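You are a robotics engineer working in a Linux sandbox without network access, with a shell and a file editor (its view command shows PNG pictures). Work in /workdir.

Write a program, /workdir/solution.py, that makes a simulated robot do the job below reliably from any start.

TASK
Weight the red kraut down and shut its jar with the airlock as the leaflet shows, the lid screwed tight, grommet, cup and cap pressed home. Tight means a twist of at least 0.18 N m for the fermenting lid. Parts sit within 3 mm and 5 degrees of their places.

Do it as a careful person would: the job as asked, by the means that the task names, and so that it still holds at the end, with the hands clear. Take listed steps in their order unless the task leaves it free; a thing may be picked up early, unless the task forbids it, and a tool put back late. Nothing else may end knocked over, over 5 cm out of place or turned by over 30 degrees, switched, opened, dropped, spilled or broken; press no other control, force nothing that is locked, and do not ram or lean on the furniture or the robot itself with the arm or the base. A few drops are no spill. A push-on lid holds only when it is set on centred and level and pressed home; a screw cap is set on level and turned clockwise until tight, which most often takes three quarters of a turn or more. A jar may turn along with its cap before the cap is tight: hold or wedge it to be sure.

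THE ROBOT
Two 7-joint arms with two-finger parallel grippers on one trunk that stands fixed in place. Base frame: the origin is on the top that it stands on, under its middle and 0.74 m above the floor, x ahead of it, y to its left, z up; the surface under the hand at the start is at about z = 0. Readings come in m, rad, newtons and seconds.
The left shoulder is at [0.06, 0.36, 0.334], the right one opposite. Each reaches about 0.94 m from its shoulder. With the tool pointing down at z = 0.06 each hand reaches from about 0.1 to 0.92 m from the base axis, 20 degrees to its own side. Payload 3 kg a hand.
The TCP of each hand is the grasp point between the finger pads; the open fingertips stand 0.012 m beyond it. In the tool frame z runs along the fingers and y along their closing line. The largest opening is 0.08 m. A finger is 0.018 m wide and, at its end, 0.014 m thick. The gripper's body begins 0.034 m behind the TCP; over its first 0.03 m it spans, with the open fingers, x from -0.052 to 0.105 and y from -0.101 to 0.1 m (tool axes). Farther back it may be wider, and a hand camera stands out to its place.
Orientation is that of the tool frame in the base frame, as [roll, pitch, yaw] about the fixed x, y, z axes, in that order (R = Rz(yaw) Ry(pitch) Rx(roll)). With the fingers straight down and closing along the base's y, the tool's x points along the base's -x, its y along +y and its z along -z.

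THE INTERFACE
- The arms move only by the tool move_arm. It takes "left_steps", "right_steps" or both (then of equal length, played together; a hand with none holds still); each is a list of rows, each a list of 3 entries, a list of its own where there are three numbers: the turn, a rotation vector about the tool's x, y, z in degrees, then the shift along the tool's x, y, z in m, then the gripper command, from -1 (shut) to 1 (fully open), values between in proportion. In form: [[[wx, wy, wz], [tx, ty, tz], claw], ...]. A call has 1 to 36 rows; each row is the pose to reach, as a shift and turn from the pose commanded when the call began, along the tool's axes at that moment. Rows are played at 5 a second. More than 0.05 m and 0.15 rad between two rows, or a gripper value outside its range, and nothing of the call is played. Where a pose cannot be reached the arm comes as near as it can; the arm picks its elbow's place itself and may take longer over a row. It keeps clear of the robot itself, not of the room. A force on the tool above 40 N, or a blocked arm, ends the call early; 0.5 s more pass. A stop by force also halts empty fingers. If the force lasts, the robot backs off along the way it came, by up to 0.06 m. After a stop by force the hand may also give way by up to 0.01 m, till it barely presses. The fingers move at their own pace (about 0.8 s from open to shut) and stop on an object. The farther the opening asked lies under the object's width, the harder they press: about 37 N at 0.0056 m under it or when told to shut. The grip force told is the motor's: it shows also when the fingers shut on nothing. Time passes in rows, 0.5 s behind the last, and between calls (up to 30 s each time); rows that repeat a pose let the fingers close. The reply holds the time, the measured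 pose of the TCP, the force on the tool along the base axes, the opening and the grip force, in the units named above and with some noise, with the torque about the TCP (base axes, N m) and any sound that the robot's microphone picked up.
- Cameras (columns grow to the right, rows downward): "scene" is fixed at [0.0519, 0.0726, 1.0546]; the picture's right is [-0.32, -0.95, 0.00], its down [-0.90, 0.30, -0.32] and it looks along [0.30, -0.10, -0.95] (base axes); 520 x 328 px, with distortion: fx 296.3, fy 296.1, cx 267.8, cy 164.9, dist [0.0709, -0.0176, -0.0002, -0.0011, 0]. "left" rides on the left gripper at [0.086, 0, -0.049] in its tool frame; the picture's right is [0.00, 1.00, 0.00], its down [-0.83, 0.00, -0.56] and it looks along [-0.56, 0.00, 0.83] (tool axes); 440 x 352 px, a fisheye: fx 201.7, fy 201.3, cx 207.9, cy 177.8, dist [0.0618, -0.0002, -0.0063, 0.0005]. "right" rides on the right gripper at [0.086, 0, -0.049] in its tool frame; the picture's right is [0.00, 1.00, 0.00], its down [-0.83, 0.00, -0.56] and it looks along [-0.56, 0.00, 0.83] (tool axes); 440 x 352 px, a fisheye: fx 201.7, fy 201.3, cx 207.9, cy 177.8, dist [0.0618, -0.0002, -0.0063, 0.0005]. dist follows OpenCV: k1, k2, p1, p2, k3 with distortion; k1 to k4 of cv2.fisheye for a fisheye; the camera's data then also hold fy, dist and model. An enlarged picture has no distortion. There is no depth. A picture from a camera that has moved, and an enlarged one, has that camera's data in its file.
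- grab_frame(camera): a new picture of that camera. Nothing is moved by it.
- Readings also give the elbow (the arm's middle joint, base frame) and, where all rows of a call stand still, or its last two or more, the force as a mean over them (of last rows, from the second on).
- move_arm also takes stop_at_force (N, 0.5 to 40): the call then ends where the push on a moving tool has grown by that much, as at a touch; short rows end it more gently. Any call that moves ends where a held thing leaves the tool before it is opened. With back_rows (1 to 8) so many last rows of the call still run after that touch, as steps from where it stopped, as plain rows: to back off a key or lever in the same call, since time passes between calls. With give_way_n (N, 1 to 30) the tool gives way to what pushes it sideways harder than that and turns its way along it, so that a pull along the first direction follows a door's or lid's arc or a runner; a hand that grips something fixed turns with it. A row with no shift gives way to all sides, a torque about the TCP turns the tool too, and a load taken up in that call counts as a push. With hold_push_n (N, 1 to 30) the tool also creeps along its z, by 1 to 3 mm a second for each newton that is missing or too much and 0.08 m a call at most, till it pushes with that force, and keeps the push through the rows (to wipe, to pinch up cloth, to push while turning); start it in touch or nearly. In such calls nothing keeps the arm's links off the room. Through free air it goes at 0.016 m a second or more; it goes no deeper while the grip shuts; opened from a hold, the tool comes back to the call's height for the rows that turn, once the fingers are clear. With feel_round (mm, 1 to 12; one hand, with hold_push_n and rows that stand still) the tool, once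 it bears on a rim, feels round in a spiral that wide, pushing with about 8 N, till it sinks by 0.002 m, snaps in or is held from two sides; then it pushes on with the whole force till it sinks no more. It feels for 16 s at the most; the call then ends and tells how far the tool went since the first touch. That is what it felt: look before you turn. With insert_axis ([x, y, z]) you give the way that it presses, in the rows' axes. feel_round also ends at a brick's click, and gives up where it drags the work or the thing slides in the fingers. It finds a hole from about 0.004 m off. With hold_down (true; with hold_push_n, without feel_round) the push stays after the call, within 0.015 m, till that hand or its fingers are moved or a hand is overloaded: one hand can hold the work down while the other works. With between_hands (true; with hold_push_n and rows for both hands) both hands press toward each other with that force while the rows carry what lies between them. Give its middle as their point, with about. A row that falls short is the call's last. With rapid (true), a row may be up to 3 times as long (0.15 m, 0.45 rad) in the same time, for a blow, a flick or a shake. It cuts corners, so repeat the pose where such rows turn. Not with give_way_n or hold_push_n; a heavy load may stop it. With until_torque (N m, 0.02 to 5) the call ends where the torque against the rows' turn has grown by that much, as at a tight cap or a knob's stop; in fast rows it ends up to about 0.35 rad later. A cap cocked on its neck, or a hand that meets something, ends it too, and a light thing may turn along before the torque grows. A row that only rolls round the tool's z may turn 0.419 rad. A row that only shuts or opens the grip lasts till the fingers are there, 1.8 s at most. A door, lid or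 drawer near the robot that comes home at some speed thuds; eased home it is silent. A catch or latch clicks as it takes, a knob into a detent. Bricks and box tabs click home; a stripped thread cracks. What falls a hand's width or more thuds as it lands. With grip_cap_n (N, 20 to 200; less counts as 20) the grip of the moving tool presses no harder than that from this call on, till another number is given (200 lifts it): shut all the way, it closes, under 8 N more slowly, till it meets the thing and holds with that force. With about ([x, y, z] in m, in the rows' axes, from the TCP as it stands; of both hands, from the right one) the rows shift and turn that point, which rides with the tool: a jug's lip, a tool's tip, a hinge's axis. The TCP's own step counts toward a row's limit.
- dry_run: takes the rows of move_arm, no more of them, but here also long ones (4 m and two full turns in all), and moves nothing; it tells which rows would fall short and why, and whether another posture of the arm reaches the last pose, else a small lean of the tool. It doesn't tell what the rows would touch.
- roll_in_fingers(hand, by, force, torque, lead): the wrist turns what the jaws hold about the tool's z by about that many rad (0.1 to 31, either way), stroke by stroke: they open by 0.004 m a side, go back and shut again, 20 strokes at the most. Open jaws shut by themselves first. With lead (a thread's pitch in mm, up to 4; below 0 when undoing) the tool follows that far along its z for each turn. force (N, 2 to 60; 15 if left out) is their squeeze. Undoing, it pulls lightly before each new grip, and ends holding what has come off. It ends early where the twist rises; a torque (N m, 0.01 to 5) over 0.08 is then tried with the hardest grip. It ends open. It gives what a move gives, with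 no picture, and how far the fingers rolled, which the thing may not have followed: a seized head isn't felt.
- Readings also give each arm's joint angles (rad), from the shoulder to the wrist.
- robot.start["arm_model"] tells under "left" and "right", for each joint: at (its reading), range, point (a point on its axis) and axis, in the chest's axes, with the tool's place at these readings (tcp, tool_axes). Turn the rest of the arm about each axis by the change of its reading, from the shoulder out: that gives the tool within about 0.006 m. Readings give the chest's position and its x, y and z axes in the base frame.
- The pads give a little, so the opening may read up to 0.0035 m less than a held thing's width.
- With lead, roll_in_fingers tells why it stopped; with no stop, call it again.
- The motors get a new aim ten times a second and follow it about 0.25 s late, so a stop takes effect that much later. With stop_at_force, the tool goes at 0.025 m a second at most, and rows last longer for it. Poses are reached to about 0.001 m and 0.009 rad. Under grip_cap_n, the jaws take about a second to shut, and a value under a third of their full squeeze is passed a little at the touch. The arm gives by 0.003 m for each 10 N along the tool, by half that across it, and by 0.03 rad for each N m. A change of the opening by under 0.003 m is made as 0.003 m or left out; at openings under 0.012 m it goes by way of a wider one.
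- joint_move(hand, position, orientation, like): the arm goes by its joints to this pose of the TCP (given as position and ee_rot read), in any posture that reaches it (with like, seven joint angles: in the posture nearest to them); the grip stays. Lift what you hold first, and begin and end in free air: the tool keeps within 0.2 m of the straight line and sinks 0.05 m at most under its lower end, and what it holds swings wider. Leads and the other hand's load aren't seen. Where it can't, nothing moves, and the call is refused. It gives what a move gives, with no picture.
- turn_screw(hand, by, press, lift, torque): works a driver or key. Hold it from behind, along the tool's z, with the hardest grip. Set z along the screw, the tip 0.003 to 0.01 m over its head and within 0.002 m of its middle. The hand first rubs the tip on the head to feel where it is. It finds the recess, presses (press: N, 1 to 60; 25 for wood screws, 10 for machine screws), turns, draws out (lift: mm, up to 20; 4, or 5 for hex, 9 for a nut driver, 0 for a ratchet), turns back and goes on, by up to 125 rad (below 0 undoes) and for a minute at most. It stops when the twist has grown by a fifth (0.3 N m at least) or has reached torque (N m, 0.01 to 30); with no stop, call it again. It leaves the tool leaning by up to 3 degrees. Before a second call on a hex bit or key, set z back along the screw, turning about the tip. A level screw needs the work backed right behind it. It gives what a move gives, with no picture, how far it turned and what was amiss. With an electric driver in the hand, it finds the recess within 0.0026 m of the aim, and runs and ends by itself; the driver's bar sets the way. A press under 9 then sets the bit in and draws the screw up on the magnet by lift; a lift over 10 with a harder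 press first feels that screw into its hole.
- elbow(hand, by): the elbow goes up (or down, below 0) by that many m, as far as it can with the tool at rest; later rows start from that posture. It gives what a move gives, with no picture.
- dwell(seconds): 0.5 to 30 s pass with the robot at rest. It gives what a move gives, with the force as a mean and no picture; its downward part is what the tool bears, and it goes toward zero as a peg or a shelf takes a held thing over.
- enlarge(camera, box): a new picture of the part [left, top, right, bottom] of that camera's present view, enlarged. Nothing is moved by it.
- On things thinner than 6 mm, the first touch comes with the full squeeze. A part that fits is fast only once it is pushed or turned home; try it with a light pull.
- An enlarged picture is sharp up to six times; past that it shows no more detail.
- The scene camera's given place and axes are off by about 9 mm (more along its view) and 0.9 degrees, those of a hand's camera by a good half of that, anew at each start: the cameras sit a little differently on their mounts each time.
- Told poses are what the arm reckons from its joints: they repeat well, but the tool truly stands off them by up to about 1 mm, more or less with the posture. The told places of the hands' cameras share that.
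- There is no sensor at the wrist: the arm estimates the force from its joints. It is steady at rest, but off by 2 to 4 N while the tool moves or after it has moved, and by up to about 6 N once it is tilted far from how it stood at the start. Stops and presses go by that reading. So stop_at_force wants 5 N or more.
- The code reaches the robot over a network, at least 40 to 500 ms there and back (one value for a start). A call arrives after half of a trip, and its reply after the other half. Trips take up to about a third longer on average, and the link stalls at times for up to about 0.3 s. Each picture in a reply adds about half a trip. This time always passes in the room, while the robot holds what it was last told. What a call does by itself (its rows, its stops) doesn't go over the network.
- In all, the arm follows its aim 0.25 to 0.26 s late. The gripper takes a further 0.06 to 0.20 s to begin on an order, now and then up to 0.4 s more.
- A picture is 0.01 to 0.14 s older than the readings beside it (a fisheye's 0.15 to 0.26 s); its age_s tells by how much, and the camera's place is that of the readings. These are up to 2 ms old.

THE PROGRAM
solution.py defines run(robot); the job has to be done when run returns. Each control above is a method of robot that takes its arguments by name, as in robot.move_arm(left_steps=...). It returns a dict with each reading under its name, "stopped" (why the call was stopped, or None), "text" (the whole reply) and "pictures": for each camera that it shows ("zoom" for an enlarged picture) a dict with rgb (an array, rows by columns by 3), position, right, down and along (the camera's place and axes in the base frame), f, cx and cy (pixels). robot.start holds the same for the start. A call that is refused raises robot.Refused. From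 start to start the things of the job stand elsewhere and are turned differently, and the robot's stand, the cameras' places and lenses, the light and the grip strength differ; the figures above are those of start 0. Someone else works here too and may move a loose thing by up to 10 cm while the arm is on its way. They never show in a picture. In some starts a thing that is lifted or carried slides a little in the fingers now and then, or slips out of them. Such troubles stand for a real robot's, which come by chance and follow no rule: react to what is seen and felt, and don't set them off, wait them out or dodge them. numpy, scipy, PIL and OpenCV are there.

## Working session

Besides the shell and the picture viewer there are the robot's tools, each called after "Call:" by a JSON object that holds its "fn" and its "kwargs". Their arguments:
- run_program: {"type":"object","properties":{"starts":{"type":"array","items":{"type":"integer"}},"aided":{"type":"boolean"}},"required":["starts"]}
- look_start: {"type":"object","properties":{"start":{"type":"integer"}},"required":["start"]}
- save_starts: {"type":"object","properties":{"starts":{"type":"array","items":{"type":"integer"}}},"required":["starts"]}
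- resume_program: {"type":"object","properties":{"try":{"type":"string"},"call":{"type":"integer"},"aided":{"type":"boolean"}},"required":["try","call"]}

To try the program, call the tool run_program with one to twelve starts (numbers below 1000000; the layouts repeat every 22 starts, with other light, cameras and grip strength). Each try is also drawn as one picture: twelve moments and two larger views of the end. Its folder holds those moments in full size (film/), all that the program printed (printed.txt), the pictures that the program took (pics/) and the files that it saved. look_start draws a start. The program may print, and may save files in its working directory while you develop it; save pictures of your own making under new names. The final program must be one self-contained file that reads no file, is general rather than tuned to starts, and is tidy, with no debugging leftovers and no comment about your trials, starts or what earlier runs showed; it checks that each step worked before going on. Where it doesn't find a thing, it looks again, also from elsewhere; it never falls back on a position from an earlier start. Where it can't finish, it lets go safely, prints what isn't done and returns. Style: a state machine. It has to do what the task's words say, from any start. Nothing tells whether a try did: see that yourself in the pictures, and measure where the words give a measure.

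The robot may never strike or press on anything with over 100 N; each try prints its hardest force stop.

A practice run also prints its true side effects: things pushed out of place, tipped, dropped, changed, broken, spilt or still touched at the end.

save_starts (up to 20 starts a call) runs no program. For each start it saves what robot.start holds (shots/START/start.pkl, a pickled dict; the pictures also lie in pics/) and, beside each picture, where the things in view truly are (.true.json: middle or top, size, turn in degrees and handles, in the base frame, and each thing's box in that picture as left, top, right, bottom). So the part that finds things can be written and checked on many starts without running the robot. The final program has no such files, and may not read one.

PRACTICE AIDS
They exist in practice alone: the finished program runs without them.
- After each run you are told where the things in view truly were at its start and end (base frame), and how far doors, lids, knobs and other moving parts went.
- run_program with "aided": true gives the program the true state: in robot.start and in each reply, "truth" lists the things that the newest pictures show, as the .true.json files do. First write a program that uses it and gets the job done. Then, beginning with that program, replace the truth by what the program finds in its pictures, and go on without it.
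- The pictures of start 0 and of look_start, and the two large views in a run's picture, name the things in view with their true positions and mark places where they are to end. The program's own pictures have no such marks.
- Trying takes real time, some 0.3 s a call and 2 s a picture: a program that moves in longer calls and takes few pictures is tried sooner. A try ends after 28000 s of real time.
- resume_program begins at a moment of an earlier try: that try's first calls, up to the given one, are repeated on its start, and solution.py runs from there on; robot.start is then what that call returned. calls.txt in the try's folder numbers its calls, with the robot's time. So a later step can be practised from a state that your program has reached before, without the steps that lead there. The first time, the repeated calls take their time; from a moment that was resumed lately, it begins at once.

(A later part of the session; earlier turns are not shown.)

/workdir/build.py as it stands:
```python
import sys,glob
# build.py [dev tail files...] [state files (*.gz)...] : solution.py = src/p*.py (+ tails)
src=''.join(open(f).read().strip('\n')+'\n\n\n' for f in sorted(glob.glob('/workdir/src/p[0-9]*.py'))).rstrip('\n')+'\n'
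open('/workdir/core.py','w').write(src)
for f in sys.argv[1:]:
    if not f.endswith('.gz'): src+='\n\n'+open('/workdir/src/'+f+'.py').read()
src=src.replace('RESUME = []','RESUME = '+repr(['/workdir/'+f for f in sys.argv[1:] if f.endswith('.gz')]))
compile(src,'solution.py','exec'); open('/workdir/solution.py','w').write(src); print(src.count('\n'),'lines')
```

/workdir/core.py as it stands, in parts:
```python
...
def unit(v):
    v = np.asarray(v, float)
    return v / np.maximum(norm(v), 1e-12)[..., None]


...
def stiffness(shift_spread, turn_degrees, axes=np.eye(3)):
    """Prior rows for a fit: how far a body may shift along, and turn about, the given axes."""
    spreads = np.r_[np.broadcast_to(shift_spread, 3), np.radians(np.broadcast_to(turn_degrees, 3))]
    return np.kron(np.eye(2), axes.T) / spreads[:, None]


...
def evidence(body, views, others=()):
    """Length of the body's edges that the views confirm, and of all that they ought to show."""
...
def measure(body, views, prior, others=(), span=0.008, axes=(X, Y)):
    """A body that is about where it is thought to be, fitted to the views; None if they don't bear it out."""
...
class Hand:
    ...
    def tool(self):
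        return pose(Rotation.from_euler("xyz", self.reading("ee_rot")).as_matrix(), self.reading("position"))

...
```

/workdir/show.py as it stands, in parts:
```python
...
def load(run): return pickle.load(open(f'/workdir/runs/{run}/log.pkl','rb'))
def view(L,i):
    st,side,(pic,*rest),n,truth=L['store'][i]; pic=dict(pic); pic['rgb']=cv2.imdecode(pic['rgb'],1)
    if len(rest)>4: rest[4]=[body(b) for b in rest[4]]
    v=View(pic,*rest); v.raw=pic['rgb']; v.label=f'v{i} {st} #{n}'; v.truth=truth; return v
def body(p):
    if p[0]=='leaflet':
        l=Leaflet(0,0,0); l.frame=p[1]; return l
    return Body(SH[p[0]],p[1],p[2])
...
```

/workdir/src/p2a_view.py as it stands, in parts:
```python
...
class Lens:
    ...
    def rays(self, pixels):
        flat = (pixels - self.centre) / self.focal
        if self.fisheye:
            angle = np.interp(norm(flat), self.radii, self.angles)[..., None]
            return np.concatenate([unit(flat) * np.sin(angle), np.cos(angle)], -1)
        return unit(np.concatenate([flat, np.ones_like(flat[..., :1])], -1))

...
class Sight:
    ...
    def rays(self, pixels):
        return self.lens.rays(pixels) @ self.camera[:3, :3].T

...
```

View /workdir/v/m.png

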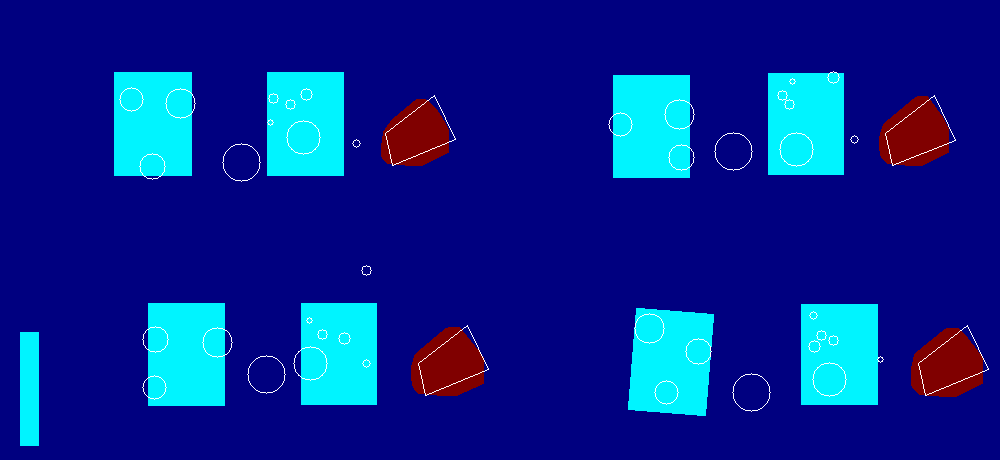

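```bash
cd /workdir && f(){ grep -B$3 -A$4 "$2" runs/$1/log.txt | grep -v truth | sed -e 's/stopped in row \([0-9]*\) ([a-z]* hand): the force on the tool changed by as much as was asked.*/TOUCH r\1/' -e 's/ dq [0-9.]* q\[.*\]//' -e 's/position=\[[^]]*\] //' -e 's/  */ /g' | cut -c1-190; echo ======; }; f 025_start5 "== note" 5 9 ; f 025_start14 "== note weight" 4 10; f 025_start0 "== note seal" 10 6;  f 025_start0 "== note lid" 3 1
```

```text
 F37 measure lid v[55] foot [ 264.4 -195.8 10.5] tilt 0.1 moved [ 0.1 0.1 -0.1] 0.0deg q0.91 o0.95 err [-0.6 0.2 0.5] tilt 0 
 #217 t299 r move 2r [-0. -0. -0.] [-0.2 -0. 40.1] c55 -> [ 274.6 -187.1 73.3] F[-1.4 0. -0.4] Tz0.05 w54.7 g0 
 #219 t302 r move 7r [0. 0. 0.] [ 0. 0. 30.] c55 stop_at_force=8 -> [ 265.3 -195.1 46.6] F[-1.8 0.6 -0.1] Tz0.13 w54.7 g0 
 #220 t304 r move 3r [0. 0. 0.] [0. 0. 0.] c0 grip_cap_n=35 -> [ 265.3 -195. 46.7] F[-1.8 0.5 -0.2] Tz0.12 w47.3 g34 
 #221 right move_arm 4r [0. 0. 0.] [ 8.1 0. -18.3] c0 REFUSED it slipped out of the fingers [0.32, 0.14, 0.33, 2.85, -0.11, 0.59, 0.05] 0
== note lid cpu46 it slipped out of the fingers
== recover lid cpu46 
 #222 t307 r move 3r [0. 0. 0.] [0. 0. 0.] c55 grip_cap_n=200 -> [ 265.4 -195. 66.7] F[-0.6 -0.6 0.3] Tz-0.14 w55.1 g0 
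 #223 t309 r move 5r [0. 0. 0.] [ 24.2 0.3 -54.9] c55 -> [ 265. -194.4 127.1] F[-1.4 0.2 0.5] Tz-0.20 w55.1 g0 
 #224 t311 r move 3r [0. 0. 0.] [0. 0. 0.] c80 -> [ 264.9 -195.4 126.8] F[-1.3 -0.5 0. ] Tz-0.16 w79.9 g0 
== find lid cpu46 
 #225 t313 r join -> [ 290.5 -189.3 187.8] F[-0.5 0.6 -0.3] Tz-0.13 w79.9 g0 
 F38 identify lid v[56] foot [ 263.2 -195.7 11.5] tilt 0.2 moved [-0.3 0.9 6.5] 0.2deg q0.95 o0.94 err [-0.8 0.2 1.5] tilt 0 margin 402
 #228 t317 r join -> [ 264.9 -150.6 116. ] F[-1.5 -2.3 -0.2] Tz0.12 w79.9 g0 
--
 F41 measure lid v[60] foot [ 263.2 -195.5 80.1] tilt 0.2 moved [-0.1 0. -0.3] 0.1deg q0.77 o0.94 err [-0.7 0.4 0.1] tilt 0 
== set_on lid cpu53 
 #245 t340 r join -> [341.8 -63.2 180.1] F[-0.7 -0.2 -0.6] Tz-0.02 w47.0 g34 
 #246 t342 r join -> [312.6 43.5 185.1] F[ 0.3 0.8 -0.5] Tz-0.13 w47.0 g34 
 F42 measure jar v[62] FAILED foot [218.3 23.6 0. ] tilt 0.0 moved [0. 0. 0.] 0.0deg q0.46 o0.22 err [-0.7 -0.4 0. ] tilt 0 
== note lid cpu53 the jar is not made out
== recover lid cpu53 
 #251 t346 r move 5r [-0. 0. 0.] [ 24.4 -0.3 -54.8] c0 -> [312.1 42.8 245.4] F[-1.8 1.2 -0.5] Tz-0.10 w47.0 g33 
== examine lid cpu53 
 F43 measure lid v[63] foot [311. 42.4 209. ] tilt 0.2 moved [ 0. -0. -0.1] 0.2deg q0.77 o0.79 err [-1. 0.4 0. ] tilt 0 
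== set_on lid cpu53 
 #254 t349 r join -> [247.1 136.1 186.2] F[-1.1 0.5 -0.7] Tz0.04 w47.0 g34 
 F44 measure jar v[65] foot [218.9 24.7 0.6] tilt 0.2 moved [0.6 1.1 0.6] 0.2deg q0.72 o0.15 err [0.1 0.6 0.6] tilt 0 
 #259 t353 r move 5r [-0. 0. 0.] [98.8 -0.4 57.9] c0 -> [219.2 25.5 172.3] F[-0.5 -0.2 -1.5] Tz-0.02 w47.0 g34 
 F45 measure lid v[66] foot [218.8 24.7 136. ] tilt 0.2 moved [-0. 0. 0.1] 0.0deg q0.78 o0.83 err [-0.2 -0.2 -0. ] tilt 0 
--
 #432 t641 r move 4r [0. 0. 0.] [ 27.7 -2.4 -41.6] c0 -> [ 280.6 -322.9 99.4] F[-1.1 -1. 0.6] Tz-0.29 w34.2 g20 
== examine cup cpu72 
 F69 measure cup v[99] foot [ 310.3 -345.3 94.7] tilt 87.2 moved [-0.1 0.3 0.9] 0.9deg q0.72 o0.96 err [-0.1 -0.6 -0.7] tilt 90 
== set_aside cup cpu72 
 #435 right joint_move REFUSED it slipped out of the fingers [-0.04, -0.11, 0.03, 2.93, 0.39, 0.88, 0.31] [0.4, 0.29, 0.4, 2.27, 0.3, 0.71, 0.9]
== note cup cpu73 it slipped out of the fingers
== recover cup cpu73 
 #436 t646 r move 3r [0. 0. 0.] [0. 0. 0.] c42 grip_cap_n=200 -> [ 399.9 -166. 111.1] F[-0.9 0.4 -0.3] Tz-0.19 w42.1 g0 
 #437 t647 r move 4r [0. 0. 0.] [ 25.1 -0.6 -54.5] c42 -> [ 400.1 -165.1 171.6] F[1.2 0.1 0.4] Tz-0.23 w42.1 g0 
 #438 t649 r move 3r [0. 0. 0.] [0. 0. 0.] c80 -> [ 400.1 -165.2 171.4] F[1.1 0.1 0.2] Tz-0.24 w79.9 g0 
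== find cup cpu73 
 #439 t651 r join -> [ 458.8 -165.3 200.9] F[-0.5 -0.7 -0.1] Tz-0.17 w79.9 g0 
 F70 identify cup v[100] foot [ 385.4 -193.5 18.9] tilt 86.8 moved [17.5 33.3 26.9] 86.8deg q0.75 o0.92 err [-1.3 -0.5 -6.3] tilt 90 margin 182
 #442 t656 r join -> [ 376.3 -201.5 114.3] F[-0.4 -2. 0.8] Tz0.03 w79.9 g0 
--
 F101 measure cap v[143] foot [219. 23.6 221.5] tilt 0.4 moved [-0.1 0. -0. ] 0.3deg q0.98 o0.85 err [-1. -0.4 -0.5] tilt 2 
 F102 measure lid v[142, 144] foot [218.7 24.3 108.8] tilt 0.1 moved [ 0. -0. -0.2] 0.1deg q0.83 o0.81 err [-0.3 -0.6 0.8] tilt 0 
 #621 t921 r move 1r [ 0.3 0. -0. ] [2. 0.1 7.7] c0 -> [218.9 24. 230.7] F[-0.2 -0.1 0.4] Tz0.02 w41.4 g20 
 #623 t923 r move 1r [0. 0. 0.] [ 0.6 -0.3 0.1] c0 -> [218.9 25.2 230.9] F[-1.4 -0.6 0.3] Tz0.09 w41.4 g20 
 #625 t926 r move 9r [0. 0. 0.] [ 5.6 0.3 23.6] c0 stop_at_force=7 -> [218.7 25.2 215.9] F[-0.1 -0.3 0.6] Tz-0.18 w41.4 g20 TOUCH r8
== note cap cpu110 it does not go down to its seat
== recover cap cpu110 
 #626 t928 r move 4r [0. 0. 0.] [-15.1 -0.1 -58.1] c0 -> [218.6 24.6 276. ] F[-1.3 0.3 0.3] Tz-0.20 w41.4 g20 
== examine cap cpu110 
 F103 measure cap v[145] foot [218.1 24.2 258.7] tilt 0.2 moved [-0.1 -0. 0. ] 0.1deg q0.95 o0.84 err [-0.9 -0.8 -0.3] tilt 2 
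== set_on cap cpu110 
 #629 t931 r join -> [198.6 -10. 251.5] F[-0.7 0. 0.1] Tz0.05 w41.4 g21 
 F104 measure lid v[147] foot [218.4 24.4 108.8] tilt 0.0 moved [-0.3 0.1 -0.2] 0.0deg q0.77 o0.87 err [-0.6 -0.6 0.8] tilt 0 
 #634 t934 r move 2r [0. 0. 0.1] [41.9 -0.2 2.6] c0 -> [218.9 24.4 238.7] F[-0.1 0.3 0.6] Tz-0.10 w41.4 g20 
 F105 measure cap v[148] foot [218.1 24.3 221.3] tilt 0.1 moved [ 0. -0. -0.] 0.0deg q0.98 o0.84 err [-0.9 -0.7 -0.7] tilt 2 
======
 #106 t131 r move 7r [0. 0. 0.] [ 0. -0. 30.] c41 stop_at_force=8 -> [213.7 228. 35.5] F[0.2 0.5 0.6] Tz-0.02 w40.7 g0 
 #107 t133 r move 3r [0. 0. 0.] [0. 0. 0.] c0 grip_cap_n=40 -> [213.7 227.9 35.3] F[-0.6 0.3 1.7] Tz-0.04 w33.1 g30 
 #108 t134 r move 4r [0. 0. 0.] [ -0. 0. -20.] c0 -> [214.3 227.3 54.5] F[ 0.8 0.8 -3.1] Tz-0.12 w33.1 g30 
 #109 right move_arm 4r [0. 0. 0.] [ -0. 0.1 -50. ] c0 REFUSED it slipped out of the fingers [0.87, 0.67, 0.44, 1.96, -0.48, 0.61, 0.06] 0
== note weight cpu21 it slipped out of the fingers
== recover weight cpu21 
 #110 t137 r move 3r [0. 0. 0.] [0. 0. 0.] c41 grip_cap_n=200 -> [214.4 227.5 94.1] F[ 0.3 0.8 -0.5] Tz-0.18 w41.0 g0 
 #111 t138 r move 4r [0. 0. 0.] [ 0.1 -0.1 -60. ] c41 -> [213.9 227.5 154.7] F[0.6 0.9 1.5] Tz-0.31 w41.0 g0 
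 #112 t140 r move 3r [0. 0. 0.] [0. 0. 0.] c80 -> [214. 227.6 154.6] F[0.7 0.8 1.5] Tz-0.31 w80.2 g0 
== find weight cpu21 
 #113 t143 r join -> [201.8 212.9 176.7] F[ 1.3 -0.2 -0.5] Tz-0.15 w80.2 g0 
 F14 identify weight v[25] foot [213.3 226.9 9.6] tilt 0.8 moved [ 0.1 -2. -1.4] 0.8deg q0.97 o0.93 err [-0.5 -0.1 -0.4] tilt 0 margin 233
 #116 t146 r join -> [283.1 192.9 127. ] F[-0.5 0.3 0.5] Tz-0.36 w80.2 g0 
 #117 t149 r join -> [216.7 236.5 112.4] F[0.1 0.7 1. ] Tz-0.30 w80.2 g0 
======
 #156 t207 r move 3r [0. 0. 0.] [0. 0. 0.] c0 grip_cap_n=20 -> [403.2 112.8 23.7] F[-1.5 -0.7 -1. ] Tz0.14 w7.7 g27 
 #157 t208 r move 4r [0. 0. 0.] [ 0. 0. -20.] c0 -> [402.7 112. 43.9] F[-1.7 -0.6 -2.8] Tz0.03 w7.7 g26 
 #158 t210 r move 4r [0. 0. 0.] [ 0. 0. -50.] c0 -> [403. 112.4 93.5] F[-0.4 0.7 -0.6] Tz0.17 w7.7 g26 
== examine seal cpu37 
 F22 measure seal v[38] foot [382. 149.8 79.9] tilt 0.1 moved [ 0.7 0.1 -0.5] 0.1deg q0.84 o0.92 err [1. 0.8 0.2] tilt 0 
== set_on seal cpu37 
 #161 t214 r join -> [182.3 30.6 160.2] F[ 0.5 0.6 -0.8] Tz0.01 w7.4 g25 
 F23 measure jar v[40] foot [202.7 -31.9 0.6] tilt 0.2 moved [-0.9 0.5 0.6] 0.2deg q0.90 o0.17 err [-0.1 1. 0.6] tilt 0 
 #166 t217 r move 3r [-0. -0. 0.2] [ 64.2 -29.5 13.2] c0 -> [239.6 -10. 147.9] F[-1.5 -0.1 0.2] Tz-0.09 w7.4 g24 
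 F24 measure seal v[41] foot [202.3 -31.2 132.1] tilt 3.0 moved [ 0.1 0.4 -1.7] 3.1deg q0.82 o0.89 err [-1. 0.7 -0.7] tilt 3 
== note seal cpu37 it has shifted in the fingers
== recover seal cpu37 
 #169 t220 r move 4r [0. 0. 0.] [ 0.3 0.2 -60. ] c0 -> [239.2 -10.8 207.8] F[-1.5 -0.4 -1. ] Tz0.05 w7.4 g25 
== examine seal cpu37 
 F25 measure seal v[42] foot [202.7 -31.9 192.5] tilt 3.4 moved [ 0.5 -0.1 0.5] 0.4deg q0.84 o0.88 err [-0.6 -0. -0.2] tilt 3 
== set_aside seal cpu37 
 #172 t225 r join -> [366.8 187.7 87.7] F[-1.3 0. 0.3] Tz0.15 w7.4 g25 
======
 #252 t341 r join -> [ 315.2 -197.1 101.5] F[-2.4 -0.3 0.1] Tz0.29 w79.7 g0 
 #254 t343 r move 3r [ 0. -0. -0.] [0. 0. 0.] c55 -> [ 314.8 -197.3 101.4] F[-1.8 0.1 -0.2] Tz0.25 w54.7 g0 
 F45 measure lid v[64] FAILED foot [ 274.7 -220.7 10.7] tilt 0.2 moved [0. 0. 0.] 0.0deg q0.08 o0.22 err [33.6 48.3 0.7] tilt 0 
== note lid cpu63 it is no longer where it was
== recover lid cpu63 
======
```

```bash
cd /workdir && cp -r src src_bak_025 && python3 - <<'EOF'
import re
p='src/p2a_view.py'; s=open(p).read()
s=s.replace("return self.lens.rays(pixels) @ self.camera[:3, :3].T","return unit(self.lens.rays(pixels) @ np.linalg.inv(self.camera[:3, :3]))")
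open(p,'w').write(s)
EOF
python3 build.py devlog; cat > /tmp/t4.py <<'EOF'
import sys; sys.path.insert(0,'/workdir')
from show import *
np.set_printoptions(precision=2,suppress=True,linewidth=200)
for run,F in (('025_start1',51),('025_start1',53),('025_start9',55),('025_start5',59)):
    L=load(run); kind,st,vs,start,res,others=L['fits'][F]
    b=body(start); v0=view(L,vs[0]); w=v0.opening; print(run,F,w, np.array(v0.truth['rubber grommet']['centre']), v0.truth['rubber grommet'].get('size'))
    for sy in (w/0.028,(w+0.001)/0.028):
      for kx,kz in ((0,0),(.5,0),(.5,.5),(1,0),(.75,0),(.3,.3)):
        v=view(L,vs[0]); R=v.tool[:3,:3]; y=R[:,1]; z=b.axis; x=np.cross(y,z); Q=np.array([x,y,z]).T
        A=Q@np.diag([1+kx*(1-sy),sy,1+kz*(1-sy)])@Q.T
        v.eye=b.middle+np.linalg.solve(A,v.eye-b.middle); v.camera=v.camera.copy(); v.camera[:3,:3]=A@v.camera[:3,:3]; v.opening=0.028
        r=measure(b,[v],stiffness([0.002,0.0005,0.003],[1,4,1],R),(),0.012,(R[:,0],R[:,2]))
        print(f' sy{sy:.2f} kx{kx} kz{kz}', r and (round(np.divide(*evidence(r,[v])),2), (r.middle-v.truth['rubber grommet']['centre'])*1e3, round(r.tilt,1)))
EOF
python3 /tmp/t4.py
```

```text
1955 lines
025_start1 51 0.0231 [ 0.33 -0.31  0.09] [0.028, 0.028, 0.02]
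 sy0.82 kx0 kz0 (np.float64(0.85), array([ 0.67, -0.62,  1.64]), np.float64(1.9))
 sy0.82 kx0.5 kz0 (np.float64(0.71), array([ 3.68,  0.45, -4.9 ]), np.float64(2.4))
 sy0.82 kx0.5 kz0.5 (np.float64(0.7), array([ 4.45,  0.79, -6.26]), np.float64(1.7))
 sy0.82 kx1 kz0 (np.float64(0.5), array([ 1.84, -0.  , -4.05]), np.float64(3.3))
 sy0.82 kx0.75 kz0 (np.float64(0.53), array([ 0.54, -0.84, -0.5 ]), np.float64(3.8))
 sy0.82 kx0.3 kz0.3 (np.float64(0.74), array([ 2.43, -0.01, -1.89]), np.float64(1.6))
 sy0.86 kx0 kz0 (np.float64(0.85), array([ 1.25, -0.29,  0.49]), np.float64(2.0))
 sy0.86 kx0.5 kz0 (np.float64(0.85), array([ 2.75,  0.44, -3.21]), np.float64(2.3))
 sy0.86 kx0.5 kz0.5 (np.float64(0.83), array([ 2.91,  0.53, -3.48]), np.float64(2.0))
 sy0.86 kx1 kz0 (np.float64(0.69), array([ 5.35,  1.28, -9.25]), np.float64(3.1))
 sy0.86 kx0.75 kz0 (np.float64(0.77), array([ 3.29,  0.59, -4.34]), np.float64(3.0))
 sy0.86 kx0.3 kz0.3 (np.float64(0.85), array([ 2.38,  0.29, -2.27]), np.float64(1.9))
025_start1 53 0.0231 [ 0.27 -0.04  0.17] [0.028, 0.028, 0.02]
 sy0.82 kx0 kz0 (np.float64(0.8), array([0.88, 0.34, 0.89]), np.float64(0.6))
 sy0.82 kx0.5 kz0 (np.float64(0.69), array([ 3.12,  0.8 , -3.88]), np.float64(1.4))
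 sy0.82 kx0.5 kz0.5 (np.float64(0.67), array([ 3.11,  0.82, -4.63]), np.float64(1.6))
 sy0.82 kx1 kz0 (np.float64(0.6), array([ 2.77,  0.7 , -5.23]), np.float64(7.5))
 sy0.82 kx0.75 kz0 (np.float64(0.64), array([ 3.65,  0.82, -5.76]), np.float64(4.3))
 sy0.82 kx0.3 kz0.3 (np.float64(0.73), array([ 2.54,  0.73, -2.92]), np.float64(0.3))
 sy0.86 kx0 kz0 (np.float64(0.82), array([ 1.41,  0.48, -0.08]), np.float64(0.7))
 sy0.86 kx0.5 kz0 (np.float64(0.79), array([ 3.06,  0.99, -3.65]), np.float64(1.2))
 sy0.86 kx0.5 kz0.5 (np.float64(0.78), array([ 3.98,  1.2 , -5.54]), np.float64(0.4))
 sy0.86 kx1 kz0 (np.float64(0.73), array([ 3.75,  1.15, -6.21]), np.float64(4.6))
 sy0.86 kx0.75 kz0 (np.float64(0.77), array([ 4.07,  1.22, -5.96]), np.float64(1.8))
 sy0.86 kx0.3 kz0.3 (np.float64(0.8), array([ 2.86,  0.93, -3.23]), np.float64(0.4))
025_start9 55 0.0272 [0.31 0.   0.17] [0.028, 0.028, 0.02]
 sy0.97 kx0 kz0 (np.float64(0.72), array([-0.17,  0.11,  0.81]), np.float64(1.0))
 sy0.97 kx0.5 kz0 (np.float64(0.7), array([-0.01,  0.16,  0.13]), np.float64(0.8))
 sy0.97 kx0.5 kz0.5 (np.float64(0.7), array([ 0.01,  0.16, -0.02]), np.float64(1.0))
 sy0.97 kx1 kz0 (np.float64(0.69), array([ 0.25,  0.23, -0.94]), np.float64(0.7))
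 sy0.97 kx0.75 kz0 (np.float64(0.7), array([ 0.05,  0.16, -0.16]), np.float64(0.7))
 sy0.97 kx0.3 kz0.3 (np.float64(0.71), array([-0.08,  0.13,  0.36]), np.float64(1.0))
 sy1.01 kx0 kz0 (np.float64(0.73), array([ 0.14,  0.06, -0.18]), np.float64(1.1))
 sy1.01 kx0.5 kz0 (np.float64(0.74), array([0.07, 0.05, 0.06]), np.float64(1.2))
 sy1.01 kx0.5 kz0.5 (np.float64(0.74), array([0.06, 0.05, 0.11]), np.float64(1.1))
 sy1.01 kx1 kz0 (np.float64(0.74), array([0.  , 0.03, 0.3 ]), np.float64(1.2))
 sy1.01 kx0.75 kz0 (np.float64(0.74), array([0.04, 0.04, 0.18]), np.float64(1.2))
 sy1.01 kx0.3 kz0.3 (np.float64(0.73), array([ 0.09,  0.05, -0.01]), np.float64(1.1))
025_start5 59 0.0268 [0.22 0.03 0.17] [0.028, 0.028, 0.02]
 sy0.96 kx0 kz0 (np.float64(0.81), array([-0.84,  0.27,  0.25]), np.float64(0.2))
 sy0.96 kx0.5 kz0 (np.float64(0.8), array([-0.44,  0.03, -0.02]), np.float64(0.5))
 sy0.96 kx0.5 kz0.5 (np.float64(0.79), array([-0.02, -0.23, -0.5 ]), np.float64(0.4))
 sy0.96 kx1 kz0 (np.float64(0.8), array([-0.19, -0.1 , -0.2 ]), np.float64(1.0))
 sy0.96 kx0.75 kz0 (np.float64(0.8), array([-0.26, -0.07, -0.14]), np.float64(0.7))
 sy0.96 kx0.3 kz0.3 (np.float64(0.8), array([-0.31, -0.05, -0.22]), np.float64(0.3))
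 sy0.99 kx0 kz0 (np.float64(0.82), array([-0.37, -0.  , -0.06]), np.float64(0.3))
 sy0.99 kx0.5 kz0 (np.float64(0.82), array([-0.32, -0.03, -0.09]), np.float64(0.3))
 sy0.99 kx0.5 kz0.5 (np.float64(0.82), array([-0.22, -0.1 , -0.19]), np.float64(0.3))
 sy0.99 kx1 kz0 (np.float64(0.82), array([-0.27, -0.07, -0.13]), np.float64(0.4))
 sy0.99 kx0.75 kz0 (np.float64(0.82), array([-0.3 , -0.05, -0.11]), np.float64(0.4))
 sy0.99 kx0.3 kz0.3 (np.float64(0.82), array([-0.28, -0.06, -0.14]), np.float64(0.3))
```

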